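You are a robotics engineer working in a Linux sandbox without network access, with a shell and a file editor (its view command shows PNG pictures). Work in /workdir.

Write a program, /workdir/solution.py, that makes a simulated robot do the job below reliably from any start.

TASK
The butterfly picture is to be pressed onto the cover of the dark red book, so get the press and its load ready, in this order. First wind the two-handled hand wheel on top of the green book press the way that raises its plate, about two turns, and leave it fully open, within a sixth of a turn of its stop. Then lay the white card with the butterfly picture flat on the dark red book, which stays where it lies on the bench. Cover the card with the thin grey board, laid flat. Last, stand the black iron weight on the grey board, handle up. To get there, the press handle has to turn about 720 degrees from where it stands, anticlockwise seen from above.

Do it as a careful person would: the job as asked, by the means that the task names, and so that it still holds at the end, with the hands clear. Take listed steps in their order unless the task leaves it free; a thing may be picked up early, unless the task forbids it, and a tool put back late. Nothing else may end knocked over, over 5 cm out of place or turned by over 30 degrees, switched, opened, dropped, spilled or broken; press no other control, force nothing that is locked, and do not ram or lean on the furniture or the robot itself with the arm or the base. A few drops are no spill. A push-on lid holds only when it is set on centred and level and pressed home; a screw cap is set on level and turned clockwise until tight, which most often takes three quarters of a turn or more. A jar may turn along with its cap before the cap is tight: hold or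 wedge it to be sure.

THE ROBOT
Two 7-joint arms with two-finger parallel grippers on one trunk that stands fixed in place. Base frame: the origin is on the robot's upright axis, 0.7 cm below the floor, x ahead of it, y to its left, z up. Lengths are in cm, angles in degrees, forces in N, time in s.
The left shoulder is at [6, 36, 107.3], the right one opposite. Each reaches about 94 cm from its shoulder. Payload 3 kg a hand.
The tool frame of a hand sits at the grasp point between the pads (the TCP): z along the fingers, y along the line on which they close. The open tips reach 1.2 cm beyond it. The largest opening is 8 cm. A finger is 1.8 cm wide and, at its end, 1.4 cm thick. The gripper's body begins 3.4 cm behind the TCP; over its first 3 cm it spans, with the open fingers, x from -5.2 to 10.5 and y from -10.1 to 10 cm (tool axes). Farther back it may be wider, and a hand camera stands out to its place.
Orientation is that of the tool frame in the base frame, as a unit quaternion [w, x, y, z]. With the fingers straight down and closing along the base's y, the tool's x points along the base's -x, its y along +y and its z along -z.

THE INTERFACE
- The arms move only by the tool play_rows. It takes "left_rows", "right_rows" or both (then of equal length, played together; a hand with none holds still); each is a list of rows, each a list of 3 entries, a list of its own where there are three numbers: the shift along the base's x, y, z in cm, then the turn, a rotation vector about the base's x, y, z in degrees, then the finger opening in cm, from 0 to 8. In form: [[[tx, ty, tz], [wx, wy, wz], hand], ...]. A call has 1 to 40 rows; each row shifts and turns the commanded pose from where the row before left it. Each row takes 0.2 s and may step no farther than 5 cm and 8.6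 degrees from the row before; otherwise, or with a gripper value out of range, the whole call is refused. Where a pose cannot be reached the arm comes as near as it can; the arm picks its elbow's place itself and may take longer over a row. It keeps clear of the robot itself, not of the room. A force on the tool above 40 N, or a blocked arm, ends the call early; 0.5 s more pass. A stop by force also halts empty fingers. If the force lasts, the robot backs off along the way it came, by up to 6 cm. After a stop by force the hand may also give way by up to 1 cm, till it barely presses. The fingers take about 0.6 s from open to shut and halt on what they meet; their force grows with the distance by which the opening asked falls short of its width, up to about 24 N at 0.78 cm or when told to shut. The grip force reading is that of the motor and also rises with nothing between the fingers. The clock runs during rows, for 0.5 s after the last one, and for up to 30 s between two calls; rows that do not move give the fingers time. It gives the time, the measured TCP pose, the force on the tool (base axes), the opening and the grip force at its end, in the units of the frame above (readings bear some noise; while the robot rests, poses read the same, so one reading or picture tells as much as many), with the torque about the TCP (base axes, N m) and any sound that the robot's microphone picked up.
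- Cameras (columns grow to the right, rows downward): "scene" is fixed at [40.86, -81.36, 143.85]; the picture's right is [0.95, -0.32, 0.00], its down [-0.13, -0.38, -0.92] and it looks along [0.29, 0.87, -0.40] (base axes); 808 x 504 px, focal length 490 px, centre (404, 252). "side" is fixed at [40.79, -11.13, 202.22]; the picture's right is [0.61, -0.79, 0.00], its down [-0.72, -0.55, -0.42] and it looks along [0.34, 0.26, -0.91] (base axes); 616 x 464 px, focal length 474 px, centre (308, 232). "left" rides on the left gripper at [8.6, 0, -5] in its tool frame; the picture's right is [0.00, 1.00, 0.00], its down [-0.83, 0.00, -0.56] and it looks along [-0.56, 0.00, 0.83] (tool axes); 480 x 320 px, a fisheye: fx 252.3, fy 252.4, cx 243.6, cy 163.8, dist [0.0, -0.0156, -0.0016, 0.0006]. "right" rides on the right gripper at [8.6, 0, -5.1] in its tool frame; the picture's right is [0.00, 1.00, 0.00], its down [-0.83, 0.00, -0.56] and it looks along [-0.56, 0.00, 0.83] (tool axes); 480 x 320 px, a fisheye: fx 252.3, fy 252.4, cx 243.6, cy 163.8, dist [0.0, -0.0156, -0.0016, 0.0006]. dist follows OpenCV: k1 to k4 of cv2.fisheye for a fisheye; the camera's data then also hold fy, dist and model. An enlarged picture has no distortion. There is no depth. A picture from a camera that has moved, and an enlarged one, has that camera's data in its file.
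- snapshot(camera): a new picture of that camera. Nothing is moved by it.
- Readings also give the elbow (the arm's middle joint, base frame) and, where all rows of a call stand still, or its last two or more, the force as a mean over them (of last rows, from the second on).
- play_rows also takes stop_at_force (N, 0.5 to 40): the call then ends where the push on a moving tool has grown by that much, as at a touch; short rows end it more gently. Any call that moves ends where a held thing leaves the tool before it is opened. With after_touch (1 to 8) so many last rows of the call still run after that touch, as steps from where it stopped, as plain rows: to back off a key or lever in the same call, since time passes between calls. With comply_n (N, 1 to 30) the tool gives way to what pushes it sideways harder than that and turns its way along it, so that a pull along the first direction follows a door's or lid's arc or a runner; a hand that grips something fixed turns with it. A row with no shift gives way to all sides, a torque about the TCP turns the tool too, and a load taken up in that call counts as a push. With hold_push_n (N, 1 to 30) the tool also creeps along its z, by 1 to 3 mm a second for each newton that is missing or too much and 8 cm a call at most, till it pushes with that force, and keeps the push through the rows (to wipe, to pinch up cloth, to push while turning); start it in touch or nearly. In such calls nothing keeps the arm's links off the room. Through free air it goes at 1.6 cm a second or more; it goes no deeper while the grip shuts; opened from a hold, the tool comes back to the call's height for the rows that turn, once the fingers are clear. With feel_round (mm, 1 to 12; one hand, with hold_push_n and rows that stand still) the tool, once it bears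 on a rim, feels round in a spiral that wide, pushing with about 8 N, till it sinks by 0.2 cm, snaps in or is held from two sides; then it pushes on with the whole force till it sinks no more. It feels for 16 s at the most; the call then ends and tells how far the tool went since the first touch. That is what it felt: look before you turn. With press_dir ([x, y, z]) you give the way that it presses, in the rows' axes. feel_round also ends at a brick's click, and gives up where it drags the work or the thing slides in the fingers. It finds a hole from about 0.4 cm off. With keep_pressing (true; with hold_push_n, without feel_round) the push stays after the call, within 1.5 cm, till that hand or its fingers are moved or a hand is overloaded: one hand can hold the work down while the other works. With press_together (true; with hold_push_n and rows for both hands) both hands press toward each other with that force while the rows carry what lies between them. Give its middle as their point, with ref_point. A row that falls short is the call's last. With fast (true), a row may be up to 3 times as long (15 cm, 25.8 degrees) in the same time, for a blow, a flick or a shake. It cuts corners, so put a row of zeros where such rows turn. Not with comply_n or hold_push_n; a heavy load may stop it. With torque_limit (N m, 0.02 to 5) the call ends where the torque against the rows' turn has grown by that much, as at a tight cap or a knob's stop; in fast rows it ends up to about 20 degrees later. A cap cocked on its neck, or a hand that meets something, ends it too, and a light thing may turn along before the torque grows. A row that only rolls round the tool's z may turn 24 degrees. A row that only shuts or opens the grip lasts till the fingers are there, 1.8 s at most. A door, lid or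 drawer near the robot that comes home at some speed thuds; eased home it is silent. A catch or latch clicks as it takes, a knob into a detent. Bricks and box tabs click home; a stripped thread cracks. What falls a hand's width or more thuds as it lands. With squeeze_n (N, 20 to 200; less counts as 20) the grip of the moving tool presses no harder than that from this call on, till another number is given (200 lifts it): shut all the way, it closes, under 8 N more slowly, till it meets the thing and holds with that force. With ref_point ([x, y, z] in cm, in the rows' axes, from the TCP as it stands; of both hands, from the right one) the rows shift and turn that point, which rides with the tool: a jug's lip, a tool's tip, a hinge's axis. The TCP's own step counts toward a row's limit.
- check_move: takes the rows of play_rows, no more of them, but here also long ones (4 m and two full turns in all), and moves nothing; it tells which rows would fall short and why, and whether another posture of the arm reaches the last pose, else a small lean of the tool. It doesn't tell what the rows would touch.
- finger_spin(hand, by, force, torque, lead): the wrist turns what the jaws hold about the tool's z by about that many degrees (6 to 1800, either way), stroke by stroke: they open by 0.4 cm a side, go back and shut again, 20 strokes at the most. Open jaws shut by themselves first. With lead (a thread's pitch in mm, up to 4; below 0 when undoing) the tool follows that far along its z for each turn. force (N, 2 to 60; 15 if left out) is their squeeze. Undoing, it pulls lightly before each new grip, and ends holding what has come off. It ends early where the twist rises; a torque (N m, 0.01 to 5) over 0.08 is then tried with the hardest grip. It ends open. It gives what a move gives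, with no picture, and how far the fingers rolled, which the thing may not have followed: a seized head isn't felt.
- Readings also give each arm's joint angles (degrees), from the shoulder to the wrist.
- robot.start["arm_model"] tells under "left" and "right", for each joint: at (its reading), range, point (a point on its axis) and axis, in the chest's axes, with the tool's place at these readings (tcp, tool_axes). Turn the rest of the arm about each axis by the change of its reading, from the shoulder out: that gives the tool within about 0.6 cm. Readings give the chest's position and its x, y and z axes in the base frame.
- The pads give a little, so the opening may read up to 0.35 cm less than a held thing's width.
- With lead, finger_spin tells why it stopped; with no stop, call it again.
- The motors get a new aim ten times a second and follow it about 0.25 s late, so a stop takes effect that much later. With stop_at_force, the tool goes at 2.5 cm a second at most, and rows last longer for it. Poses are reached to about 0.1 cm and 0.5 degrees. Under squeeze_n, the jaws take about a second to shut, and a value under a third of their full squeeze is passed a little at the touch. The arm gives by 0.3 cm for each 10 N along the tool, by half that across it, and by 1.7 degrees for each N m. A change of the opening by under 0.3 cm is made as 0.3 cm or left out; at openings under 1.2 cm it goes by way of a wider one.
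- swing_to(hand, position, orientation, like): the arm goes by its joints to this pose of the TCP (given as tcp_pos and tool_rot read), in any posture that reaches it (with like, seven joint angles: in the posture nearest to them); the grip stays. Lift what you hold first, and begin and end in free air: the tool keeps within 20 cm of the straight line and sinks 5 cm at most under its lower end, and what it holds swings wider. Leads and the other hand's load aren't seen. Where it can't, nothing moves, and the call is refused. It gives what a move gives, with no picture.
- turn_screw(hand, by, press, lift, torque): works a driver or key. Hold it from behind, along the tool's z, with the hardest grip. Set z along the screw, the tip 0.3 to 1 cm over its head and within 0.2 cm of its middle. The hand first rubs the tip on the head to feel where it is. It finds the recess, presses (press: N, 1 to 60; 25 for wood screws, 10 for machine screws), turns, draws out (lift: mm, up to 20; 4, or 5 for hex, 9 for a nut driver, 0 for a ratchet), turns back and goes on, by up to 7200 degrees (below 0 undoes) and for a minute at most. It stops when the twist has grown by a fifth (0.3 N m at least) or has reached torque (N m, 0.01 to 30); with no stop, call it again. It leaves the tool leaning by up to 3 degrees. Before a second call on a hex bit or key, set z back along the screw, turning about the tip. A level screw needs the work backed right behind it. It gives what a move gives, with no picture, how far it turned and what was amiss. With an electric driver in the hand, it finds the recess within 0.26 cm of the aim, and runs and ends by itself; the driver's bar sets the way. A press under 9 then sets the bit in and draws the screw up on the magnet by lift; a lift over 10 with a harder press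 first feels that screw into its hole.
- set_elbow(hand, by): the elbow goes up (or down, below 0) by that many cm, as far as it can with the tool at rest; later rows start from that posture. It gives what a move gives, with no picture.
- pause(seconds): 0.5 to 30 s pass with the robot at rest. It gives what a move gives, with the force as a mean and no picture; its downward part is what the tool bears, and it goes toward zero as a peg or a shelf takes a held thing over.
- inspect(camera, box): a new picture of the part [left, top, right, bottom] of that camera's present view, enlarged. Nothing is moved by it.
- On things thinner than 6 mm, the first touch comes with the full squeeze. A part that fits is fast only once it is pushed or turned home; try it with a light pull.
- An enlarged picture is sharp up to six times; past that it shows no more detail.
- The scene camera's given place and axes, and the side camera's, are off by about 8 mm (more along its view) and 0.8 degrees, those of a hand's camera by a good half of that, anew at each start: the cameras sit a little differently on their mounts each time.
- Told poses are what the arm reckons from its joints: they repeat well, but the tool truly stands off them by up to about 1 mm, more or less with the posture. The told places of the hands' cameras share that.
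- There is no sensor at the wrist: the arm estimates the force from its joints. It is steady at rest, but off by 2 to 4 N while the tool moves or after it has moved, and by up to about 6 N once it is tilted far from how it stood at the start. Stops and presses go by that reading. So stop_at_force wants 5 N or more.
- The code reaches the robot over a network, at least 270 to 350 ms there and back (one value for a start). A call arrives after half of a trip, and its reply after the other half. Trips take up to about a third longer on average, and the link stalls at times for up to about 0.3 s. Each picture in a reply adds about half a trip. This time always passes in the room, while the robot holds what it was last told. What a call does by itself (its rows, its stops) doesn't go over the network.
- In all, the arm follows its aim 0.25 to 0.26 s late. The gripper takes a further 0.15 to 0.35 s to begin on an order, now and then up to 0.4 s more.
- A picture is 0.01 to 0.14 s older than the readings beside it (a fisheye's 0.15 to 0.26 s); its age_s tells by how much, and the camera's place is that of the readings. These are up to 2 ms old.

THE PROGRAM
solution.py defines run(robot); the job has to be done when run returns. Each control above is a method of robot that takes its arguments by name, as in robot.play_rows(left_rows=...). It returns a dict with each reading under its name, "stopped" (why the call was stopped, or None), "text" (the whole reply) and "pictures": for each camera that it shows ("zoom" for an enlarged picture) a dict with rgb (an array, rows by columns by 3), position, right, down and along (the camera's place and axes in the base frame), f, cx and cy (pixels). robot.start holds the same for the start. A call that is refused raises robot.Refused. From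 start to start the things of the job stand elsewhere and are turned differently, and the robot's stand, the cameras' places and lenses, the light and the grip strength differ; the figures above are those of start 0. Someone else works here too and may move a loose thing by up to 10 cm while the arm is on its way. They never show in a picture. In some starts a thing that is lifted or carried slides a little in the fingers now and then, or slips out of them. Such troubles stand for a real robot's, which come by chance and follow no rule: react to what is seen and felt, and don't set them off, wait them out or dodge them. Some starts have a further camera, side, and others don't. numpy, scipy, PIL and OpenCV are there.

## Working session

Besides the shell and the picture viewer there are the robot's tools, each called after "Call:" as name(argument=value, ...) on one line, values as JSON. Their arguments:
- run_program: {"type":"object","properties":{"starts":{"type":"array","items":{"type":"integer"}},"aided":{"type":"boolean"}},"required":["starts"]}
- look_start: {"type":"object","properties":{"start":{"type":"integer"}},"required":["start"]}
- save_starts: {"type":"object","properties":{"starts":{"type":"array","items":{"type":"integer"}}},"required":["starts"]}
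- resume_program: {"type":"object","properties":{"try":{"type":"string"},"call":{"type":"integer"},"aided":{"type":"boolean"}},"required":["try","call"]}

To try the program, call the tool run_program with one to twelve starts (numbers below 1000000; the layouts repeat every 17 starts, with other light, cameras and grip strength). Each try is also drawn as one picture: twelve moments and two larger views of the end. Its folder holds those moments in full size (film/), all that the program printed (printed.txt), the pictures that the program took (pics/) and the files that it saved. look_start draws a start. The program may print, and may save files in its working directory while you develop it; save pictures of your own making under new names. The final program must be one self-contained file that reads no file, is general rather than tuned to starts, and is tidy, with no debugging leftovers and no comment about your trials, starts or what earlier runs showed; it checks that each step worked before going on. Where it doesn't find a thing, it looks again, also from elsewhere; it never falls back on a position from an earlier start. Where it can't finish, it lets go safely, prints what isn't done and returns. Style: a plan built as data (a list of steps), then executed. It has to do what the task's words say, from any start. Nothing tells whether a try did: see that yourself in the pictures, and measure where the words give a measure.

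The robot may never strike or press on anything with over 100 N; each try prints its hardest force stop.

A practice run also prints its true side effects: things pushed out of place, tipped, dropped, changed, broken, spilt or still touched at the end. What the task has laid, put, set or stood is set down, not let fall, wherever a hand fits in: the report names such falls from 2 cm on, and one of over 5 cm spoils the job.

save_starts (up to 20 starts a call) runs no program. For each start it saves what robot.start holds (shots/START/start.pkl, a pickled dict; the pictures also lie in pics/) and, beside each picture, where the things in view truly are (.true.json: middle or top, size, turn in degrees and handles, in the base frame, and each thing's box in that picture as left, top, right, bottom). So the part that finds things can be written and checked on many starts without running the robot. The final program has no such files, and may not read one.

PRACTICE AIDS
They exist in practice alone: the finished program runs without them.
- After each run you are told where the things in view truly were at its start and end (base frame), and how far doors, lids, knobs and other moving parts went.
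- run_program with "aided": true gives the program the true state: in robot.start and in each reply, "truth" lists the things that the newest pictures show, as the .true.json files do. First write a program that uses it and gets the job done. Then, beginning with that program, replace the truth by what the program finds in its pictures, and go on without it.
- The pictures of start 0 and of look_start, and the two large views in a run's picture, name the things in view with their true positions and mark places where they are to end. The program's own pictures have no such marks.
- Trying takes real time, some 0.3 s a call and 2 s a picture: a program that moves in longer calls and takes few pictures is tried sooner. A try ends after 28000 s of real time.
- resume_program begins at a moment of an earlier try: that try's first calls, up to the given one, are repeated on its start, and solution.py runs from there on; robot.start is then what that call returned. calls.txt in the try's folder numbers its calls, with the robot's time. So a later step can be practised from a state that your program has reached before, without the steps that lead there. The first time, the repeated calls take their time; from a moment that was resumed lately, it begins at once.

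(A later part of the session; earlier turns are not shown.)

```bash
cd /workdir; cat src/f_ways.py src/g_robot.py
```

```text
# ---------------------------------------------------------------- ways of the hand

STROKE = 31 * DEG           # the wheel's turn in one hold
SCOOP_PITCH = 30 * DEG      # a sheet is carried at this slant
SCOOP_DEPTH = 2.3           # how far the lower finger reaches under it
SLACK = 0.25                # the hand rises this far before the weight follows
INSET = 1.9                 # an overhanging sheet keeps its middle this far on the bench


def rolled(R, roll):
    """With roll -1, the same grip with the camera on the other side."""
    return R * [roll, roll, 1]


def hover(pose, back=20.0):
    """The pose from which the hand's camera sees what the fingers are to meet."""
    return pose.shifted(pose.R @ [1.5, 0.0, -back]).opened(8.0)


def on_tips(point, R, gap):
    """The pose in which the lowest edges of the fingers lie on either side of the point."""
    tips = finger_points(Pose(np.zeros(3), R, gap))
    return Pose(point - tips[tips[:, 2] < tips[:, 2].min() + 0.01].mean(0), R, gap)


def glide(places):
    """A sheet's way through the places. Where it turns much, it circles to ease the friction."""
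    way = [places[0]]
    for a, b in zip(places, places[1:]):
        shift, turn = b.foot - a.foot, b.yaw - a.yaw
        loops = max(0, int((abs(turn) / (2.5 * DEG) - np.linalg.norm(shift)) / 3 + 0.85))
        for t in np.linspace(0, 1, 8 * loops + int(np.linalg.norm(shift) / 2) + 2)[1:]:
            sway = 0.5 * np.sin(np.pi * t) ** 0.3 * heading(2 * np.pi * loops * t) * (loops > 0)
            way.append(replace(a, foot=a.foot + shift * t + sway, yaw=a.yaw + turn * t))
    return way


def riding(pose, box, places):
    """The poses of a hand that keeps its place on a box while that goes through the places."""
    return [Pose(place.world(box.local(pose.p)), turning(UP * (place.yaw - box.yaw)) @ pose.R, pose.gap)
            for place in places]


@dataclass
class Hold:
    """How a sheet is held: at which edge, where along it, and how the hand is turned."""
    quarter: int
    aside: float
    skew: float
    roll: int

    def pose(self, box, tilt, gap):
        """The hand under the near edge of a sheet that rests on its far edge at this tilt."""
        yaw, length = box.yaw + self.quarter * np.pi / 2, box.size[self.quarter % 2]
        normal = slope(yaw, SCOOP_PITCH - np.pi / 2)
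        z = turning(normal * self.skew) @ slope(yaw, SCOOP_PITCH)
        edge = (box.foot + heading(yaw) * length / 2 - slope(yaw, tilt) * length
                + heading(yaw + np.pi / 2) * self.aside)
        p = edge + normal * gap / 2 + slope(yaw, SCOOP_PITCH) * SCOOP_DEPTH - z * TIP
        return Pose(p, tool_axes(z, normal * self.roll), gap)

    def ahead(self, box):
        return heading(box.yaw + self.quarter * np.pi / 2)

    def pick(self, box):
        """Come under an overhanging sheet and tip it up between the fingers."""
        under = self.pose(box, 0, 7.0).shifted(-0.7 * UP)
        before = under.shifted(-3.5 * unit(under.R[:, 2] * [1, 1, 0]))
        return ([before.shifted(17 * UP).opened(8.0), before.shifted(6 * UP), before, under]
                + [self.pose(box, tilt * DEG, gap)
                   for tilt, gap in ((0, 7.0), (10, 4.5), (20, 2.0), (30, 1.3))])

    def put(self, box):
        """Set the far edge down, let the near edge sink, and draw the finger out."""
        way = [self.pose(box, SCOOP_PITCH, 0.0)]
        for tilt in np.arange(28, 0, -0.25):
            pose = self.pose(box, tilt * DEG, min(8.0, 1.3 + (30 - tilt) * 0.35))
            if finger_points(pose)[:, 2].min() < box.foot[2] + 0.35:
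                break
            way.append(pose)
        out = way[-1].shifted(-3.8 * self.ahead(box))
        return way[:1] + way[1:-1:16] + [way[-1], out, out.shifted(15 * UP)]


def carry_way(places, book, low, high):
    """A load's way through the places: low above its start until it nears the book, then high."""
    flat = [replace(a, foot=np.append((a.foot + (b.foot - a.foot) * t)[:2], places[0].foot[2]),
                    yaw=a.yaw + (b.yaw - a.yaw) * t)
            for a, b in zip(places, places[1:]) for t in np.linspace(0, 1, 11)]
    rise = max(0, ([apart(box, [book]) < 2.0 for box in flat] + [True]).index(True) - 1)
    high += max(0, places[-1].foot[2] - places[0].foot[2])
    return ([box.shifted(min(low, high) * UP) for box in flat[:rise + 1]]
            + [box.shifted(high * UP) for box in flat[rise:]])


def weight_grip(box, yaw, pitch, roll, gap):
    """The pose in which the pads shut just under the weight's handle, for it to hang on them.

    Yaw counts from the handle's direction.
    """
    bar, z = heading(box.yaw), slope(box.yaw + yaw, pitch)
    R = tool_axes(z, roll * np.cross(z, bar))
    under = unit(z - bar * (z @ bar))
    ledge = R @ [np.clip(-9 * under @ R[:, 0], -0.9, 0.9), 0.0, TIP - PAD]
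    return Pose(box.foot + UP * WEIGHT_BAR + (0.5 + SLACK) * under - ledge, R, gap)


def weight_entry(grip):
    return [hover(grip), grip.shifted(-5 * grip.R[:, 2]).opened(min(grip.gap + 2, 8.0)), grip]


def wheel_grip(wheel, angle, yaw, pitch, gap):
    """The pose that holds the brass grip at this bearing from the wheel's axis."""
    return Pose(wheel.foot + heading(angle) * WHEEL_RADIUS + UP * (GRIP_TOP - 1.3),
                leaning(yaw, pitch), gap)


# ---------------------------------------------------------------- choosing, going and looking

SPARE = 0.18                # room that a choice leaves for what a closer look may show
STEEP_LOOKS = ((90, 1), (75, 1), (75, -1), (60, -1), (45, -1))     # the hand's pitch and roll
LEVEL_LOOKS = ((45, 1), (32, 1), (58, 1), (20, 1))


@dataclass
class Choice:
    """An option that an arm can carry out, and the posture in which it begins."""
    score: float
    arm: Arm
    option: tuple
    first: Pose
    posture: np.ndarray
    swing: bool


class Worker:
    """Both arms, with what they know of the scene."""

    def __init__(self, robot):
        self.robot, self.scene, self.seen = robot, Scene(), set()
        self.arms = [Arm(robot, "left"), Arm(robot, "right")]
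        self.rest = {arm: self.rest_posture(arm) for arm in self.arms}
        self.active = None
        self.doubts = set()

    @staticmethod
    def rest_pose(arm):
        return Pose(arm.chain.shoulder + [30.0, -6.0, 24.0], leaning(0.0, 90 * DEG), 8.0)

    def rest_posture(self, arm):
        return arm.chain.solve(self.rest_pose(arm), arm.q[None], 30)[0][0]

    def other(self, arm):
        return self.arms[1 - self.arms.index(arm)]

    def straight(self, arm, pose, other):
        """The posture in which the hand arrives if it goes straight to the pose, if it can."""
        way, boxes = [arm.pose, pose], self.scene.obstacles()
        if hand_room(subdivide(way), boxes) < min(4.0, hand_room([arm.pose], boxes) - 0.1):
            return np.empty((0, 7))
        ease, q = arm.chain.follow(way, arm.q[None], boxes, other)
        return q[ease > 0.25]

    def rate(self, arm, poses, boxes):
        """How well the arm can run through the poses: score, first posture, need of a swing."""
        if not all(arm.chain.may_reach(pose) for pose in poses):
            return -np.inf, None, False
        other = self.other(arm).chain.bulk(self.rest[self.other(arm)])
        direct = self.straight(arm, poses[0], other)
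        q = np.concatenate([direct, arm.chain.postures(poses[0])])
        if not len(q):
            return -np.inf, None, False
        effort = 0.1 + 0.05 * np.abs(q - arm.q).max(1)
        effort[:len(direct)] = 0
        ease, _ = arm.chain.follow(poses, q, boxes, other)
        score = np.where(ease > 0, np.minimum(ease / 0.6, 1) - effort, -np.inf)
        return score.max(), q[score.argmax()], score.argmax() >= len(direct)

    def choose(self, options, build, arms=None, but=()):
        """The best of the (cost, *option) tuples; build turns an option into stretches of poses."""
        best, boxes, rated = None, self.scene.obstacles(*but), 0
        for cost, *option in sorted(options, key=lambda entry: entry[0]):
            if best and best.score > 0.8 - cost - 0.004 * rated:
                break
            poses = [pose for stretch in build(*option) or () for pose in stretch]
            for arm in (arms or self.arms) if poses else ():
                score, posture, swing = self.rate(arm, poses, boxes)
                score -= cost + 0.05 * (arm is not self.active)
                rated += best is not None
                if score > (best.score if best else -np.inf):
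                    best = Choice(score, arm, option, poses[0], posture, swing)
        return best

    def swing(self, arm, posture):
        other = self.other(arm)
        for q in arm.chain.route(arm.q, posture, self.scene.obstacles(), other.chain.bulk(other.q)):
            arm.swing(q)

    def park(self, arm):
        other, pose = self.other(arm), self.rest_pose(arm)
        if np.abs(arm.q - self.rest[arm]).max() < 15 * DEG:
            return
        q = self.straight(arm, pose, other.chain.bulk(other.q))
        if len(q) and np.abs(q - self.rest[arm]).max() < 15 * DEG:
            arm.move(pose)
        else:
            self.swing(arm, self.rest[arm])

    def go(self, choice):
        """Bring the chosen arm to its first pose, and the other one out of its way."""
        if choice is None:
            raise Trouble("neither arm can get there")
        self.active = self.other(choice.arm)
        self.park(self.active)
        self.active = choice.arm
        if choice.swing:
            self.swing(choice.arm, choice.posture)
        choice.arm.move(choice.first)
        return choice.arm

    def look(self, arm, name):
        sight = Sight(self.scene, arm, self.robot.snapshot(camera=arm.name)["pictures"][arm.name])
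        self.seen = sight.observe(name)
        return sight

    def look_at(self, name, point, back, side, arms=None):
        """Look for a thing at a point, from this far back, with the hand turned by about side."""
        def build(yaw, pitch, roll):
            pose = hover(Pose(point, rolled(leaning(yaw, pitch), roll), 8.0), back)
            return hand_room([pose], boxes) > 5 and [[pose]]

        boxes, yaw = self.scene.obstacles(), self.scene.bench.yaw + side
        tilts = LEVEL_LOOKS if name == "wheel" else STEEP_LOOKS
        options = [(0.008 * abs(pitch - tilts[0][0]) + 0.005 * abs(turn) + 0.1 * (roll < 0),
                    yaw + turn * DEG, pitch * DEG, roll)
                   for turn in (0, -25, 25, -50, 50) for pitch, roll in tilts]
        return self.look(self.go(self.choose(options, build, arms)), name)

    def locate(self, name):
        """Make sure where a thing is, looking from elsewhere if need be. True if it is seen."""
        def search(points, back):
            for point, side in zip(points, cycle([0, 40 * DEG, -40 * DEG])):
                if name not in self.seen:
                    with suppress(Trouble):
                        self.look_at(name, point, back, side)

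        if name in self.scene.level or name == "wheel":
            search([self.scene.box(name).top] * 3, 25)
        if name not in self.seen and name in LOOSE:
            self.scene.level.pop(name, None)
            search([self.scene.bench.world([12, y, 0]) for y in (-35, -10, -60, -10, -60, -35)], 36)
        return name in self.seen

    def find(self, name):
        if not self.locate(name):
            raise Lost(f"the {name} is not to be seen")
        return self.scene.box(name)

    def confirm(self, arm, name, stage):
        """Look whether a thing is still in its place. A view that fails twice is passed over."""
        before = self.scene.box(name)
        self.look(arm, name)
        now = self.scene.box(name)
        if name not in self.seen and (name, stage) not in self.doubts:
            self.doubts.add((name, stage))
            raise Trouble(f"the {name} is not seen where it was")
        self.doubts.discard((name, stage))
        if np.linalg.norm(now.foot - before.foot) > 1.0 or abs(now.yaw - before.yaw) > 8 * DEG:
            raise Trouble(f"the {name} has moved")
        self.seen = set()

    def approach(self, name, choice, build, looks):
        """Look from the first poses of a choice, and fit the rest to where the thing is now."""
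        arm, stretches = self.go(choice), None
        for stage in range(looks):
            if stretches:
                arm.move(stretches[0][stage], step=2.5)
            self.confirm(arm, name, stage)
            stretches = build(*choice.option, spare=0.0)
            if not stretches:
                raise Trouble(f"the way to the {name} is no longer free")
        return arm, stretches

    def let_go(self):
        """Set down what the working hand holds, open it and draw it back."""
        arm = self.active
        if arm is None:
            return
        with suppress(Trouble):
            arm.settle()
            if arm.loaded and arm.holds():
                arm.lower(9.0)
        arm.loaded = False
        if hand_room([arm.pose], self.scene.obstacles()) < 5:
            with suppress(Trouble):
                arm.set_gap(max(arm.gap, 4.4))
                arm.creep(arm.pose.shifted(-4 * arm.pose.R[:, 2]))
            with suppress(Trouble):
                arm.creep(arm.pose.shifted(12 * UP))
        with suppress(Trouble):
            arm.set_gap(8.0)
```

```bash
cd /workdir; cat src/h_job.py
```

```text
# ---------------------------------------------------------------- the job

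class Job(Worker):
    """The checks and actions that the plan is made of."""
    TURNS = 720 * DEG

    def __init__(self, robot):
        super().__init__(robot)
        self.surveyed = False
        self.turned = 0.0           # how far the wheel has been wound
        self.effort = 12.0          # the push at which a stroke halts
        self.stops = []             # how far it had been wound whenever it went no farther

    # The survey

    def knows_bench(self):
        return self.surveyed

    def survey(self):
        """Find the things, and learn the cameras' errors by looking with the hands turned."""
        for arm in self.arms:
            self.look(arm, "press")
        if "press" not in self.scene.level:
            self.seek_press()
        for arm, across in zip(self.arms[::-1], (-38, -14)):
            for side in (-55 * DEG, 55 * DEG, 0.0):
                with suppress(Trouble):
                    point = self.scene.bench.world([7, across, 0])
                    self.look_at("press", point, 30, side, [arm]).note_clutter()
        for name in (*LOOSE, "wheel"):
            if name not in self.scene.level:
                self.find(name)
        self.surveyed = True

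    def seek_press(self):
        """Turn each hand where it stands until its camera shows the press."""
        for arm, turn in product(self.arms, (40, -80, 40)):
            arm.move(replace(arm.pose, R=turning(UP * turn * DEG) @ arm.pose.R))
            self.look(arm, "press")
            if "press" in self.scene.level:
                return
        raise Trouble("the press is not to be seen")

    # The wheel

    def press_is_open(self):
        """The wheel has met its stop where it should, or twice at the same place."""
        return bool(self.stops) and (
            abs(self.stops[-1] - self.TURNS) < 30 * DEG
            or any(abs(self.stops[-1] - stop) < 10 * DEG for stop in self.stops[:-1]))

    def wind(self):
        """Take the grip on the left and bring it round the front to the right."""
        def span(reach):
            start = wrap(self.scene.box("wheel").yaw - yaw + 25 * DEG, np.pi) - 25 * DEG
            last = start + max(self.TURNS - self.turned, 0) + 20 * DEG
            end = max(last, start + 60 * DEG) if last < 120 * DEG else 90 * DEG
            return yaw + np.pi + start, yaw + np.pi + min(end, max(reach, start + STROKE))

        def build(reach, lean, pitch, spare=SPARE):
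            start, end = span(reach)
            arc = [wheel_grip(self.scene.box("wheel"), angle + sweep, yaw + lean + sweep, pitch, 8.0)
                   for angle in np.linspace(start, end - STROKE, 4) for sweep in (0, STROKE)]
            if hand_room(arc, self.scene.obstacles("wheel")) < spare:
                return None
            return [hover(arc[0], 16), hover(arc[0], 6)], arc, [hover(arc[-1], 16)]

        yaw = self.scene.bench.yaw
        options = [(0.005 * abs(lean) + 0.003 * abs(pitch - 45) + cost,
                    reach * DEG, lean * DEG - STROKE / 2, pitch * DEG)
                   for reach, cost in ((110, 0.0), (100, 0.03), (90, 0.25), (78, 0.4))
                   for lean in (0, -10, 10) for pitch in (20, 28, 36, 45, 55, 65, 78)]
        choice = self.choose(options, build, but=["wheel"])
        arm, (entry, _, _) = self.approach("wheel", choice, build, 1)
        reach, lean, pitch = choice.option
        (angle, end), halts = span(reach), 0
        arm.move(entry[1])
        while end - angle > 8 * DEG and halts < 2:
            gained, halted = self.stroke(arm, angle, end, yaw + lean, pitch, self.effort + 5 * halts)
            angle += gained
            halts = halts + 1 if halted and gained < 4 * DEG else int(halted)
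            if halts and self.turned < self.TURNS - 60 * DEG and self.effort < 27:
                self.effort, halts = self.effort + 5, 0
        if halts > 1:
            self.stops.append(self.turned)
        arm.set_gap(8.0)
        arm.move(hover(arm.pose, 6), step=1.5)
        arm.move(hover(arm.pose, 10))

    def stroke(self, arm, angle, end, yaw, pitch, effort):
        """Take a fresh hold and turn hand and wheel together: the angle gained, and if it halted."""
        wheel, to_stop = self.scene.box("wheel"), self.TURNS - self.turned
        sweep = min(end - angle, STROKE)
        step = 0.25 if -STROKE < to_stop < sweep + 10 * DEG else 1.5
        arm.creep(wheel_grip(wheel, angle, yaw, pitch, max(arm.gap, 4.4)))
        free = arm.pose.opened(0.0)
        arm.set_gap(0.0)
        if not 1.7 < arm.width < 3.2:
            raise Trouble("the wheel's grip is not in the hand")
        # Shutting pulls the hand onto the grip's true circle; the rows count from where it was.
        wheel = wheel.shifted(heading(angle) * ((arm.pose.p - free.p) @ heading(angle)))
        arm.pose = free
        arc = [wheel_grip(wheel.shifted(UP * WHEEL_LEAD * a / (2 * np.pi)), angle + a, yaw + a, pitch, 0.0)
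               for a in np.linspace(0, sweep, 7)[1:]]
        try:
            halted = arm.move(*arc, step=step, stop_at_force=effort)
        finally:
            gained = wrap(bearing(arm.pose.p - wheel.foot) - angle)
            self.turned += gained
            self.scene.turn_wheel(gained)
        arm.set_gap(4.4)
        return gained, halted

    # The card and the board

    def goal(self, name, base):
        """Where a thing belongs on its base, with the least turn from how it lies."""
        box, under = self.scene.box(name), self.scene.box(base)
        period = np.pi / 2 if base == "book" else np.pi
        return Box(under.top, box.yaw + wrap(under.yaw - box.yaw, period), box.size)

    def lies_on(self, name, base, off, askew):
        if not self.locate(name):
            return False
        box, goal = self.scene.box(name), self.goal(name, base)
        return np.linalg.norm(box.foot - goal.foot) < off and abs(box.yaw - goal.yaw) < askew * DEG

    def lay(self, name, base):
        """Do the next thing that brings a sheet onto its base: drag, carry or centre it."""
        box, bench = self.find(name), self.scene.bench
        if self.scene.level[name] > 0:
            return self.slide(name, lambda: [self.goal(name, base)])
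        build, here, there = partial(self.transfer_way, name, base), None, None
        if bench.local(box.foot)[0] < 6:
            here = self.choose(self.transfer_options(name, base, [(0, None)]), build)
        if not here or here.score < 0.2:
            ways = self.edge_ways(name)
            starts = [(cost + 0.2, places[-1]) for cost, places in ways]
            there = self.choose(self.transfer_options(name, base, starts), build)
        if there and not (here and here.score > there.score):
            return self.slide(name, lambda: next(way for _, way in ways if way[-1] is there.option[0]))
        return self.transfer(name, here, build)

    def edge_ways(self, name):
        """Ways to drag a sheet to an overhang, each with its cost."""
        box, bench = self.scene.box(name), self.scene.bench
        inward, across, _ = bench.local(box.foot)
        low = self.scene.on_bench()
        slack = [min(0.6, apart(box, [other]) - 0.1) for other in low]

        def price(places):
            way = [replace(a, foot=a.foot + (b.foot - a.foot) * t, yaw=a.yaw + (b.yaw - a.yaw) * t)
                   for a, b in zip([box] + places, places) for t in np.linspace(0.1, 1, 10)]
            depth = [max(0, need - min(apart(step, [other]) for step in way))
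                     if apart(box, [other]) < 25 else 0 for other, need in zip(low, slack)]
            return sum(d * (0.1 if other.size[2] < 1 else 1) for d, other in zip(depth, low))

        ways = []
        square = wrap(bench.yaw - box.yaw, np.pi / 2)
        turns = [0.0] + [square + k * 22.5 * DEG for k in range(-5, 6)]
        for turn, aside in product(turns, (0, -3, 3, -7, 7, -13, 13)):
            end = Box(bench.world([INSET, across + aside, 0]), box.yaw + turn, box.size)
            vias = [[], [replace(box, foot=bench.world([INSET + 1, across, 0]))],
                    [replace(box, foot=bench.world([inward, across + aside, 0]))]]
            harm, places = min(((price(via + [end]) + 0.03 * len(via), via + [end]) for via in vias),
                               key=lambda entry: entry[0])
            if harm < 0.5:
                ways.append((harm + 0.005 * abs(turn) / DEG + 0.01 * abs(aside), places))
        return ways

    def transfer_options(self, name, base, starts):
        """Holds and final turns for a sheet at each (cost, start); None is where it lies."""
        bench, under = self.scene.bench, self.scene.box(base)
        ends = np.arange(4) * np.pi / 2 if base == "book" else (0, np.pi)
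        for (cost, start), quarter, end in product(starts, range(4), ends):
            box = start or self.scene.box(name)
            oblique = wrap(box.yaw + quarter * np.pi / 2 - bench.yaw) / DEG
            final = wrap(under.yaw + end + quarter * np.pi / 2 - bench.yaw) / DEG
            if abs(oblique) > 62 or abs(final) > 115:
                continue
            aside = np.clip(oblique / 15, -2.5, 2.5)
            for skew, roll in product((0, -15, 15, -30, 30), (1, -1)):
                yield (cost + 0.002 * abs(oblique) + 0.002 * abs(final) + 0.003 * abs(skew),
                       start, Hold(quarter, aside, skew * DEG, roll), end)

    def transfer_way(self, name, base, start, hold, end, spare=SPARE):
        """The poses to pick a sheet up, carry it and put it down; short of its goal if need be."""
        spare += 0.25 * (start is not None)
        start, under, bench = start or self.scene.box(name), self.scene.box(base), self.scene.bench
        boxes, book = self.scene.obstacles(), self.scene.box("book")

        def fits(poses, fingers=0.25):
            return hand_room(poses, boxes) > fingers and hand_room(poses, boxes, False) > 0.5 + spare

        pick = hold.pick(start)
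        if not fits(pick[:4] + subdivide(pick[4:]), 0.3 + spare):
            return None
        goal = Box(under.top, start.yaw + wrap(under.yaw + end - start.yaw), start.size)
        for aside, short in product((0.0, 1.5, -1.5), (0.0, 1.5, 3.0, 4.0)):
            place = goal.shifted(aside * np.cross(UP, hold.ahead(goal)) - short * hold.ahead(goal))
            far = place.foot + hold.ahead(goal) * goal.size[hold.quarter % 2] / 2
            if (book.spans(far, 1.2) and load_room([place.shifted(UP)], boxes) > 0.4 + spare
                    and fits(hold.put(place))):
                break
        else:
            return None
        via = replace(place, foot=bench.world([bench.local(start.foot)[0] + 2.5,
                                               bench.local(place.foot)[1], 0]))
        for low, high in ((1.0, 1.0), (9.0, 1.0), (9.0, 3.5)):
            places = carry_way([start, via, place], book, low, high)
            carry = [hold.pose(box, SCOOP_PITCH, 0.0) for box in places]
            if fits(carry) and load_room(places, boxes) > 0.4 + spare:
                return pick, carry, hold.put(place)
        return None

    def transfer(self, name, choice, build):
        arm, (pick, carry, put) = self.approach(name, choice, build, 2)
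        arm.creep(*pick[2:])
        self.carry(arm, name, carry)
        arm.move(put[0], step=0.4)
        arm.loaded = False
        arm.move(*put[1:-1], step=0.4)
        arm.move(put[-1], step=2.0)
        self.look(arm, name)

    def carry(self, arm, name, poses):
        """Shut the hand on a thing, lift it and carry it. It is then expected below the hand."""
        box, start = self.scene.box(name), arm.pose
        arm.set_gap(0.0)
        arm.loaded = True
        try:
            for stretch, step in ((poses[:1], 0.6), (poses[1:], 1.5)):
                arm.move(*stretch, step=step, turn=4 * DEG)
                if not arm.holds():
                    raise Trouble(f"the {name} is not in the hand")
        finally:
            turn = turn_between(start.R, arm.pose.R)[2]
            foot = arm.pose.p + turning(turn * UP) @ (box.foot - start.p)
            self.scene.expect(name, Box(foot, box.yaw + turn, box.size),
                              LEVELS[name] * self.scene.box("book").spans(foot))

    def slide(self, name, places):
        """Press on a sheet with both finger tips and drag it through the places."""
        def course(share):
            way = glide([self.scene.box(name)] + places())
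            return way[:int(share * len(way)) + 1]

        def build(share, inward, yaw, pitch, roll, gap, spare=SPARE):
            way = course(share)
            spot = way[-1].top + heading(bench.yaw) * inward
            poses = riding(on_tips(spot, rolled(leaning(yaw, pitch), roll), gap), way[-1], way)
            tips = spot + np.outer([-1, 1], poses[-1].R[:, 1]) * (gap + FINGER) / 2
            if (not way[-1].spans(tips, 0.8).all()
                    or bench.local(tips)[:, 0].min() < 1.5 and not raised
                    or hand_room(poses, boxes) < (0.1 if raised else 0.25 + spare)
                    or hand_room(poses, self.scene.obstacles(), False) < 0.8 + spare):
                return None
            return [hover(poses[0]), poses[0].shifted(3 * UP)], poses, [hover(poses[-1])]

        bench, raised = self.scene.bench, self.scene.level[name] > 0
        boxes = self.scene.obstacles("bench")
        turn = places()[-1].yaw - self.scene.box(name).yaw
        options = [(0.004 * (86 - pitch) + 0.002 * abs(side - share * turn / 2 / DEG)
                    + 0.03 * (6.5 - gap + abs(inward - 1)) + 0.05 * (roll < 0) + 0.5 * (1 - share),
                    share, inward, bench.yaw + side * DEG, pitch * DEG, roll, gap)
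                   for share in (1.0, 0.5) for inward in ((0.0,) if raised else (1.0, 2.2, 0.0))
                   for gap in (6.5, 4.5, 2.0) for side in (0, -15, 15, -30, 30, -50, 50, -70, 70)
                   for pitch, roll in ((86, 1), (78, 1), (78, -1), (62, -1), (48, -1))]
        choice = self.choose(options, build)
        arm, (entry, poses, _) = self.approach(name, choice, build, 1)
        arm.move(entry[1], step=2.5)
        if not arm.lower(4.2):
            raise Trouble(f"the fingers did not meet the {name}")
        height = finger_points(arm.pose)[:, 2].min()
        if height > self.scene.box(name).top[2] + 1.0:
            raise Trouble(f"something is in the way above the {name}")
        self.confirm(arm, name, "touch")
        self.scene.touched(name, height)
        way = course(choice.option[0])
        way = [box.shifted(UP * (way[0].foot[2] - box.foot[2])) for box in way]
        self.scene.expect(name, way[-1], self.scene.level[name])
        arm.move(*riding(arm.pose, way[0], way), step=0.5, turn=3 * DEG)
        arm.move(arm.pose.shifted(3 * UP), step=0.8)
        arm.move(hover(arm.pose, 17))
        self.look(arm, name)

    # The weight

    def is_covered(self):
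        return self.lies_on("board", "card", 0.8, 5)

    def is_weighted(self):
        return self.lies_on("weight", "board", 1.2, 90) and self.is_covered()

    def weigh_down(self):
        """Do the next thing that brings the weight onto a board that still covers the card."""
        if "weight" not in self.scene.level:
            self.set_upright()
        elif self.is_covered():
            box, square = self.find("weight"), self.goal("weight", "board")
            turn = square.yaw - box.yaw
            turns = [(0.0, turn), (0.1, turn - np.sign(turn) * np.pi), (0.15, wrap(turn, np.pi / 2)),
                     (0.2, 0.0), (0.25, 0.6), (0.25, -0.6)]
            self.stand([(cost + 0.06 * abs(turn), replace(square, yaw=box.yaw + turn))
                        for cost, turn in turns])
        elif self.scene.level["weight"]:
            self.stand(self.free_places(self.find("weight")))
        else:
            self.lay("board", "card")

    def free_places(self, box):
        """Places on the bench near a box that have room for it, each with its cost."""
        bench, others = self.scene.bench, self.scene.on_bench("weight")
        places = [(0.02 * away, box.shifted(away * heading(bench.yaw + k * np.pi / 4)
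                                            + UP * (bench.foot[2] - box.foot[2])))
                  for away in (2, 5, 8, 12, 16, 20) for k in range(8)]
        return [(cost, place) for cost, place in places
                if apart(place, others) > 2.5 and 7 < bench.local(place.foot)[0] < 40]

    def stand(self, goals):
        """Take the weight by its handle and set it down in the best of the (cost, goal) places."""
        def build(goal, yaw, pitch, roll, spare=SPARE):
            box, boxes = self.scene.box("weight"), self.scene.obstacles("weight")
            places = carry_way([box, goal], self.scene.box("book"), 1.6, 1.6)
            entry, leave = (weight_entry(weight_grip(at, yaw, pitch, roll, 4.4)) for at in (box, goal))
            carry = [weight_grip(at, yaw, pitch, roll, 0.0) for at in places]
            room = min(hand_room(subdivide(entry) + carry + subdivide(leave), boxes),
                       hand_room(entry, [box]) + 0.3, load_room(places, boxes))
            return room > 0.35 + spare and (entry, carry, leave[::-1])

        facing = self.scene.bench.yaw - self.scene.box("weight").yaw
        options = [(cost + 0.008 * (90 - pitch) + 0.001 * abs(side), goal, facing + side * DEG, pitch * DEG, roll)
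                   for cost, goal in goals for pitch in (90, 75, 60, 45, 35, 27) for roll in (1, -1)
                   for side in (range(-60, 61, 15) if pitch < 90 else [0])]
        self.shift_weight(*self.approach("weight", self.choose(options, build), build, 2))

    def set_upright(self):
        """Pinch the handle of a toppled weight, let it hang, and stand it on the bench."""
        def build(place, tip, roll):
            z = turning(bar * lean) @ turning(axes[1] * tip) @ -axes[2]
            take = Pose(handle, tool_axes(z, roll * np.cross(z, bar)), 3.0)
            put = replace(weight_grip(place, 0.0, np.pi / 2 + tip, roll, 7.0), p=place.foot + UP * WEIGHT_BAR)
            entry, leave = weight_entry(take), weight_entry(put)[::-1]
            carry = [Pose(np.append(at.p[:2], put.p[2] + 2.3), turned.R, 0.0)
                     for at, turned in ((take, take), (put, take), (put, put))]
            return hand_room(subdivide(entry + carry + leave), boxes) > 0.2 and (entry, carry, leave)

        floor, boxes = self.scene.bench.foot[2], self.scene.obstacles()
        near = np.append(self.scene.value("weight")[:2], floor + 3)
        sights = [self.look_at("weight", near, 20, side * DEG) for side in (-60, 60, 0)]
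        foot, axes = fit_weight(self.scene, sights, near)
        bar, handle = axes[0], foot + axes[2] * WEIGHT_BAR
        box = Box(np.append(foot[:2], floor), bearing(bar), SIZES["weight"])
        self.scene.expect("weight", box, LEVELS["weight"] * self.scene.box("book").spans(foot))
        if axes[2, 2] > np.cos(12 * DEG):
            return
        lean = -0.8 * np.arctan2(axes[1, 2], axes[2, 2])
        options = [(cost + 0.005 * abs(tip), place, tip * DEG, roll) for cost, place in self.free_places(box)
                   for tip in (0, -20, 20, -40, 40) for roll in (1, -1)]
        choice = self.choose(options, build, but=["weight"])
        arm, stretches = self.go(choice), build(*choice.option)
        arm.move(stretches[0][1], step=2.5)
        self.scene.expect("weight", replace(box, foot=handle), 0.0)
        self.shift_weight(arm, stretches)

    def shift_weight(self, arm, stretches):
        """From just above its handle, take the weight, carry it and set it down."""
        entry, carry, leave = stretches
        arm.creep(entry[2])
        self.carry(arm, "weight", carry)
        arm.move(leave[0].opened(0.0), step=0.15, stop_at_force=22)
        arm.loaded = False
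        arm.set_gap(leave[0].gap)
        arm.move(leave[1], step=0.8)
        arm.move(leave[2])
        self.look(arm, "weight")

    # The end

    def hands_are_clear(self):
        return all(np.linalg.norm(arm.pose.p - self.rest_pose(arm).p) < 10 for arm in self.arms)

    def clear_hands(self):
        for arm in self.arms:
            self.park(arm)


@dataclass
class Step:
    """A part of the job: act is repeated until done says that it holds."""
    words: str
    done: object
    act: object
    tries: int


def plan(job):
    return [
        Step("find the press and its load", job.knows_bench, job.survey, 3),
        Step("wind the press fully open", job.press_is_open, job.wind, 12),
        Step("lay the card on the book", partial(job.lies_on, "card", "book", 0.6, 4),
             partial(job.lay, "card", "book"), 20),
        Step("cover the card with the board", partial(job.lies_on, "board", "card", 0.25, 1.5),
             partial(job.lay, "board", "card"), 24),
        Step("stand the weight on the board", job.is_weighted, job.weigh_down, 16),
        Step("take the hands clear", job.hands_are_clear, job.clear_hands, 2),
    ]


def carry_out(job, step):
    """Work at a step until it holds. True if it does."""
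    for left in range(step.tries, -1, -1):
        try:
            if step.done():
                return True
            if left:
                step.act()
        except (Trouble, job.robot.Refused) as trouble:
            print(f"{step.words}: {trouble}")
            job.let_go()
            if isinstance(trouble, Lost):
                break
    return False


def run(robot):
    job = Job(robot)
    steps = plan(job)
    for done, step in enumerate(steps):
        if not carry_out(job, step):
            with suppress(Trouble):
                job.clear_hands()
            print("Not done: " + "; ".join(rest.words for rest in steps[done:]))
            return
        print(f"Done: {step.words}")
```

```bash
cd /workdir; cat dev/fake.py dev/drop.py dev/build.py dev/watch.py dev/show.sh
```

```text
"""kinematic stand-in for the robot: python fake.py [jitter] starts..."""
import sys,os,time
from build import text
exec(text('truth'))
from util import truth,start,pressframe
class Fake:
    class Refused(Exception): pass
    def __init__(s,i,seed):
        S=start(i); s.T=truth(i); s.t=0; TRUTH.clear(); TRUTH.update(s.T)
        s.b={n:truebox(n) for n in s.T}; s.z=s.b['book'].foot[2]; s.now=720*DEG; s.held=None
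        s.P=Box(np.append(s.b['wheel'].foot[:2],s.z),s.b['wheel'].yaw-np.pi/2,(25,41,3)); s.rng=np.random.default_rng(seed)
        for n in (('card','board','weight') if seed else ()):
            for _ in range(100):
                c=replace(s.b[n].shifted(heading(s.rng.uniform(0,6.3))*s.rng.uniform(3,10)),yaw=s.b[n].yaw+s.rng.normal()*0.3)
                if apart(c,[s.P,s.P.part((15,24),(-54.5,-45.5),(0,10)),s.P.part((-22,8),(-80.5,-59.3),(0,0.05))]+[s.b[m] for m in LOOSE if m!=n])>0.5 and s.P.local(c.outline())[:,0].min()>-25.5 and s.P.local(c.foot)[0]<14: s.b[n]=c; break
        s.ch={n:Chain(S['arm_model'][n],np.array(S['chest position']),S['chest axes']) for n in('left','right')}
        s.q={n:np.radians(S[n+'_joint angles']) for n in s.ch}; s.w={n:8. for n in s.ch}
        s.start=dict(S); s.start.update(s.reply()); s.worst=99
    def pose(s,n): p,R,_,_=s.ch[n].forward(s.q[n][None]); return Pose(p[0],R[0],s.w[n])
    def reply(s,stopped=None,look=False):
        r=dict(t=s.t,stopped=stopped,text='',pictures={'left':None,'right':None})
        for n in s.ch:
            P=s.pose(n); x,y,z,w=Rotation.from_matrix(P.R).as_quat()
            r.update({n+'_tcp_pos':P.p,n+'_tool_rot':[w,x,y,z],n+'_joint angles':np.degrees(s.q[n]),n+'_width':s.w[n],n+'_gripper_force':25,n+'_wrist_force':[0,0,0]})
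        inv={v:k for k,v in _NAMES.items()}; w=s.b['wheel']
        if look: r['truth']=[dict(name=inv['wheel'],pivot=list(w.foot),handles=[w.world([13.5,0,0]),w.world([-13.5,0,0])],now=round(s.now/DEG))]+[dict(name=inv[n],centre=list(b.foot),foot_top_z=[b.foot[2]],yaw=b.yaw/DEG-(90 if n in('book','board') else 0)) for n,b in s.b.items() if n!='wheel']
        return r
    def snapshot(s,camera): return s.reply(look=True)
    def pause(s,seconds): return s.reply()
    def swing_to(s,hand,position,orientation,like): s.q[hand]=np.radians(like); s.t+=3; return s.reply()
    def under(s,p,but=None):
        c=[(b.top[2],n) for n,b in s.b.items() if n in('book','card','board') and n!=but and np.all(np.abs(b.local(p)[:2])<np.array(b.size[:2])/2)]
        return max(c) if c else (s.z if s.P.local(p)[0]>-25 else 0,None)
    def play_rows(s,left_rows=None,right_rows=None,**k):
        n='left' if left_rows else 'right'; P=s.pose(n)
        for d,w,g in left_rows or right_rows:
            assert np.linalg.norm(d)<=5 and np.linalg.norm(w)<=8.6
            Q=Pose(P.p+d,turning(np.radians(w))@P.R,g); s.t+=max(0.2,np.linalg.norm(d)/2.5*('stop_at_force' in k))
            q,miss,_=s.ch[n].solve(Q,s.q[n][None],8); s.q[n]=q[0]; dy=np.radians(w[2])
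            if miss[0]>0.3: log('  MISS %.1f'%miss[0])
            if not k and not s.held and abs(P.R[2,1])<0.3 and finger_points(P)[:,2].min()<s.under(P.p)[0]-0.3 and abs(d[2])<0.1:
                m=s.under(P.p)[1]
                if m: b=s.b[m]; s.b[m]=replace(b,foot=b.foot+0.93*np.array([d[0],d[1],0])+(turning(UP*dy)-np.eye(3))@((b.foot-finger_points(P)[[0,4,8,12]].mean(0)*0-P.p)*[1,1,0])*(P.R[2,2]<-0.99),yaw=b.yaw+0.9*dy)
            if s.held and g>s.w[n]+0.1:
                if s.held!='wheel': b=s.b[s.held]; b.foot[2]=s.under(b.foot,s.held)[0]
                s.held=None
            if s.held=='wheel':
                b=s.b['wheel']; a=wrap(bearing(Q.p-b.foot)-bearing(P.p-b.foot))
                if a>s.now: s.q[n]=s.ch[n].solve(P,s.q[n][None],8)[0][0]; return s.reply('touch, as was asked')
                s.now-=a; b.yaw+=a; b.foot[2]+=a/2/np.pi
            elif s.held:
                b=s.b[s.held]; s.b[s.held]=b=replace(b,foot=Q.p+turning(UP*dy)@(b.foot-P.p),yaw=b.yaw+dy)
                if 'stop_at_force' in k and b.foot[2]<s.under(b.foot,s.held)[0]: return s.reply('touch, as was asked')
            elif g==0 and s.w[n]>0:
                s.w[n]=0
                if Q.p[2]>s.z+25: s.held,s.w[n]='wheel',2.4
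                elif np.linalg.norm(Q.p-s.b['weight'].foot-6*UP)<2: s.held,s.w[n]='weight',1.
                else: s.held=min(('card','board'),key=lambda m:np.linalg.norm(s.b[m].foot-Q.p)+99*(s.b[m].foot[2]>s.z+1)); s.w[n]=.15
            else:
                s.w[n]=g; f=finger_points(Q); lo=f[f[:,2].argmin()]
                if 'stop_at_force' in k and abs(Q.R[2,1])<0.3 and lo[2]<s.under(lo)[0]: return s.reply('touch, as was asked')
            P=Q
        s.t+=0.8; return s.reply()
if __name__=='__main__':
    os.makedirs('/tmp/f',exist_ok=True); os.chdir('/tmp/f'); seed=int(sys.argv[1]); ECHO=len(sys.argv)==3
    import io,contextlib
    for i in map(int,sys.argv[2:]):
        _LOG.clear(); CLOCK[1]=0; t=time.time(); f=Fake(i,seed and seed*100+i); o=io.StringIO()
        with contextlib.redirect_stdout(sys.stdout if ECHO else o): run(f)
        os.rename('log.txt','log_%d_%d.txt'%(seed,i))
        print(i,'cpu %.0f t %.0f calls %d'%(time.time()-t,f.t,CLOCK[1]),'slides',sum('] slide' in l for l in _LOG),'swings',sum('swing' in l for l in _LOG),'miss',sum('MISS' in l for l in _LOG),'min score',min(float(l.split("('")[1].split("'")[0]) for l in _LOG if "('" in l),sorted({l for l in o.getvalue().split('\n') if l and not l.startswith('Done')}),flush=True)
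# python drop.py RUN : builds a solution that, resumed before the weight is taken, lets it go at the book's edge
import sys,pickle; run=sys.argv[1]; offs=sys.argv[2]; sys.argv=['x']
from build import text
import re
log=open('/workdir/runs/%s/log.txt'%run).read(); call=int(re.search(r'\[(\d+) t\d+ c\d+\] stand',log)[1]); print('resume at',call)
open('/workdir/solution.py','w').write(text('watch')+'''
def _run(robot):
    import sys; sys.path.insert(0,'/workdir/dev'); import util,types; from looks import load
    S=robot.start; S0=util.start(%d%%17); [S.setdefault(k,S0[k]) for k in S0]
    job=Job(types.SimpleNamespace(start=S0)); job.robot=robot; rep=robot.pause(seconds=0.5)
    for a in job.arms: a.robot=robot; a.read(rep)
    sc=job.scene
    for i,l in enumerate(load(%r)):
        if l['call']>%d: break
        if i<8 or l['call']==%d:
            sc.mean,sc.cov,sc.level=l['state']; v=Sight(sc,types.SimpleNamespace(name=l['name'],pose=Pose(l['pose'][0],l['pose'][1],8),width=l['pose'][2]),l['pic']); job.seen=v.observe(l['subject']); 2<=i<8 and v.note_clutter()
    job.active=job.arms[l['name']=='right']
    for off in %s:
        old=Arm.move
        def move(s,*poses,**k):
            if not(s.loaded and k.get('step')==1.5): return old(s,*poses,**k)
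            Arm.move=old; way=subdivide(poses,0.2); book=sc.box('book')
            n=next(i for i,p in enumerate(way) if book.spans(p.p,-off))
            old(s,*way[:n:5],way[n],**k); s.set_gap(5.0); s.settle(); raise Trouble('test drop')
        Arm.move=move
        try: job.find('weight'); job.weigh_down()
        except Trouble: job.let_go()
        Arm.move=old
        for k in range(3):
            if job.locate('weight'): break
            try: job.set_upright()
            except Trouble as e: log('TROUBLE',e); job.let_go()
        log('AFTER',TRUTH['weight']['tilt'])
    print(carry_out(job,plan(job)[4]))
'''%(int(run.split('start')[1]),run,call,call,offs))
import sys,glob
mode=sys.argv[1] if len(sys.argv)>1 else 'final'
def text(mode):
    s=''.join(open(f).read() for f in sorted(glob.glob('/workdir/src/*.py')))
    if mode in('truth','watch'):
        a="        fits = found.mean() >= share"; assert a in s
        s=s.replace(a,"        self.note(name, box, points, shown, due, found, pixel, mean)\n"+a)+"\nSight.note=lambda *a:None\n"
    if mode in('truth','watch'): s+='\n'+open('/workdir/dev/watch.py').read()
    if mode=='truth': s+='\n'+open('/workdir/dev/truthscene.py').read()
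    if 'nowheel' in sys.argv: s+='\nJob.press_is_open=lambda s:True\n'
    return s
if __name__=='__main__': open('/workdir/solution.py','w').write(text(mode))
# ---- development wrapper: logs to log.txt and keeps the looks
import pickle as _pk, time as _time
np.set_printoptions(precision=2,suppress=True,linewidth=200)
_NAMES={'press handle':'wheel','mounted butterfly drawing':'card','red book':'book','cover board':'board','iron weight':'weight'}
TRUTH={}; LOOKS=[]; _LOG=[]; CLOCK=[0,0]
def log(*a):
    _LOG.append('[%d t%.0f c%.0f] '%(CLOCK[1],CLOCK[0],_time.process_time())+' '.join(map(str,a)))
    if ECHO: print(_LOG[-1],flush=True)
ECHO=False
class Spy:
    def __init__(s,r):
        s.r=r; s.start=r.start; s.Refused=r.Refused; s.note(r.start)
    def note(s,rep):
        CLOCK[0]=rep.get('t',CLOCK[0]); s.last=rep
        s.fresh={_NAMES[t['name']]:t for t in rep.get('truth') or () if t['name'] in _NAMES}; TRUTH.update(s.fresh)
    def __getattr__(s,n):
        def f(**k):
            rep=getattr(s.r,n)(**k); CLOCK[1]+=1; s.note(rep)
            if rep.get('stopped') and 'as was asked' not in rep['stopped']: log('  STOP',n,rep['stopped'][:150])
            snd=[l for l in rep.get('text','').split('\n') if 'heard' in l.lower()]
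            if snd: log('  SOUND',snd)
            return rep
        return f
def _wrap(cls,name,after=None,before=None):
    old=getattr(cls,name)
    def new(self,*a,**k):
        if before: before(self,*a,**k)
        try: r=old(self,*a,**k)
        except Trouble as e:
            if name in('wind','lay','weigh_down','survey','lies_on'): log('TROUBLE',name,e)
            raise
        if after: after(self,r,*a,**k)
        return r
    setattr(cls,name,new)
def _fmt(o):
    if isinstance(o,Hold): return 'Hold(q%d a%.1f s%.0f r%d)'%(o.quarter,o.aside,o.skew/DEG,o.roll)
    if isinstance(o,Box): return _bx(o)
    return '%.2f'%o if isinstance(o,float) else str(o)
def _bx(b): B=JOB[0].scene.bench; return '(%.2f %.2f %.2f %.1f)'%(*B.local(b.foot),wrap(b.yaw-B.yaw,np.pi)/DEG)
JOB=[None]
def truebox(n):
    t=TRUTH[n]
    if n=='wheel':
        h=np.array(t['handles']); return Box(np.array(t['pivot']),bearing(h[0]-h[1]),SIZES[n])
    return Box(np.array(t['centre'][:2]+[t['foot_top_z'][0]]),t['yaw']*DEG+(np.pi/2 if n in('book','board') else 0),SIZES[n])
_ST=[None]
def _looked(self,r,arm,subject):
    rep=self.robot.last; out=[]
    if 'pictures' in rep and rep['pictures']:
        pic=rep['pictures'][arm.name]; pic=pic and dict(pic,rgb=cv2.imencode('.png',pic['rgb'])[1])
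        LOOKS.append(dict(pic=pic,name=arm.name,pose=(arm.pose.p,arm.pose.R,arm.width),truth=dict(TRUTH),fresh=list(self.robot.fresh),call=CLOCK[1],subject=subject,state=_ST[0]))
    for n in sorted(self.seen):
        if n=='press': continue
        b=self.scene.box(n); s=n+_bx(b)
        if n in self.robot.fresh and not getattr(self.scene,'cheat',0):
            t=truebox(n); s+='e[%.2f %.2f %.2f %.1f]'%(*(b.foot-t.foot),wrap(b.yaw-t.yaw,np.pi)/DEG)
        if n=='wheel' and n in TRUTH: s+='now %s turned %.0f'%(TRUTH[n]['now'],self.turned/DEG)
        out.append(s)
    log(' look',arm.name,*out)
    if subject not in self.seen and subject!='press': log('  MISSED',subject,len(LOOKS)-1)
_wrap(Worker,'look',_looked,before=lambda s,*a:_ST.__setitem__(0,(s.scene.mean.copy(),s.scene.cov.copy(),dict(s.scene.level))))
_wrap(Worker,'choose',lambda s,c,o,b,*a,**k:log(' choose',getattr(b,'func',b).__qualname__.split('.')[1],c and ('%.2f'%c.score,c.arm.name,'swing %.0f'%(np.abs(c.posture-c.arm.q).max()/DEG) if c.swing else '',' '.join(map(_fmt,c.option)))))
for _n in('wind','lay','weigh_down','survey','lies_on'): _wrap(Job,_n)
_wrap(Job,'slide',before=lambda s,n,p:log('slide',n,_bx(s.scene.box(n)),'->',*map(_bx,p())))
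_wrap(Job,'transfer',before=lambda s,n,*a:log('transfer',n))
_wrap(Job,'stand',before=lambda s,*a:log('stand'))
_wrap(Job,'carry',after=lambda s,r,arm,n,p:log(' carried',n,arm.width,arm.squeeze,arm.force,'to',_bx(s.scene.box(n))))
_wrap(Scene,'touched',before=lambda s,n,h:log(' touched',n,'%.2f'%(h-s.box(n).top[2])))
_wrap(Arm,'swing',after=lambda s,r,q:np.abs(q-s.q).max()>6*DEG and log('  swing err %.0f'%(np.abs(q-s.q).max()/DEG)))
_wrap(Arm,'move',after=lambda s,r,*p,**k:k.get('step')==0.5 and log(' dragged',s.force,'z %.2f'%(s.pose.p[2]-p[-1].p[2])))
_fw=fit_weight
def fit_weight(*a):
    f,ax=_fw(*a); t=TRUTH.get('weight'); B=JOB[0].scene.bench
    log(' fit',B.local(f+ax[2]*3.82),'tilt %.0f'%np.degrees(np.arccos(ax[2,2])),'euler',Rotation.from_matrix(B.axes@ax.T).as_euler('ZYX',degrees=True),t and ('true',B.local(np.array(t['centre'])),t['tilt'],t['yaw']-B.yaw/DEG),len(LOOKS)); return f,ax
_F=[]
_wrap(Scene,'turn_wheel',before=lambda s,g:JOB[0] and _F.append('%.0f:%s%.1f'%(g/DEG,np.round(JOB[0].active.force@Box(0,bearing(JOB[0].active.pose.p-s.box('wheel').foot),0).axes.T).astype(int),JOB[0].active.width)))
_wrap(Job,'wind',after=lambda s,r:(log('stroke turned %.0f effort %.0f'%(s.turned/DEG,s.effort),np.degrees(s.stops),*_F),_F.clear()))
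_wrap(Job,'__init__',before=lambda s,r:JOB.__setitem__(0,s))
_run=run
def run(robot):
    try: _run(Spy(robot))
    finally:
        if all(n in TRUTH for n in LOOSE) and JOB[0]: log('TRUE',*[n+str(truebox(b).local(truebox(n).foot))+'%.0f/%s'%(wrap(truebox(n).yaw-truebox(b).yaw,np.pi)/DEG,TRUTH[n].get('tilt')) for b,n in zip(LOOSE,LOOSE[1:])],'wheel',TRUTH['wheel']['now'])
        log('end'); open('log.txt','w').write('\n'.join(_LOG)+'\n'); _pk.dump(LOOKS,open('looks.pkl','wb'))
#!/bin/bash
# compact log: show.sh rundir
grep -v -e 'choose look_at' $1/log.txt | awk '/ look /{l=$0; next} {if(l!=""&&ENVIRON["L"]!="")print l; l=""; print}' | sed -E "s/; the commanded pose is now the measured one//; s/ c[0-9]+\]/]/; s/'//g" | cut -c1-${W:-200}
```

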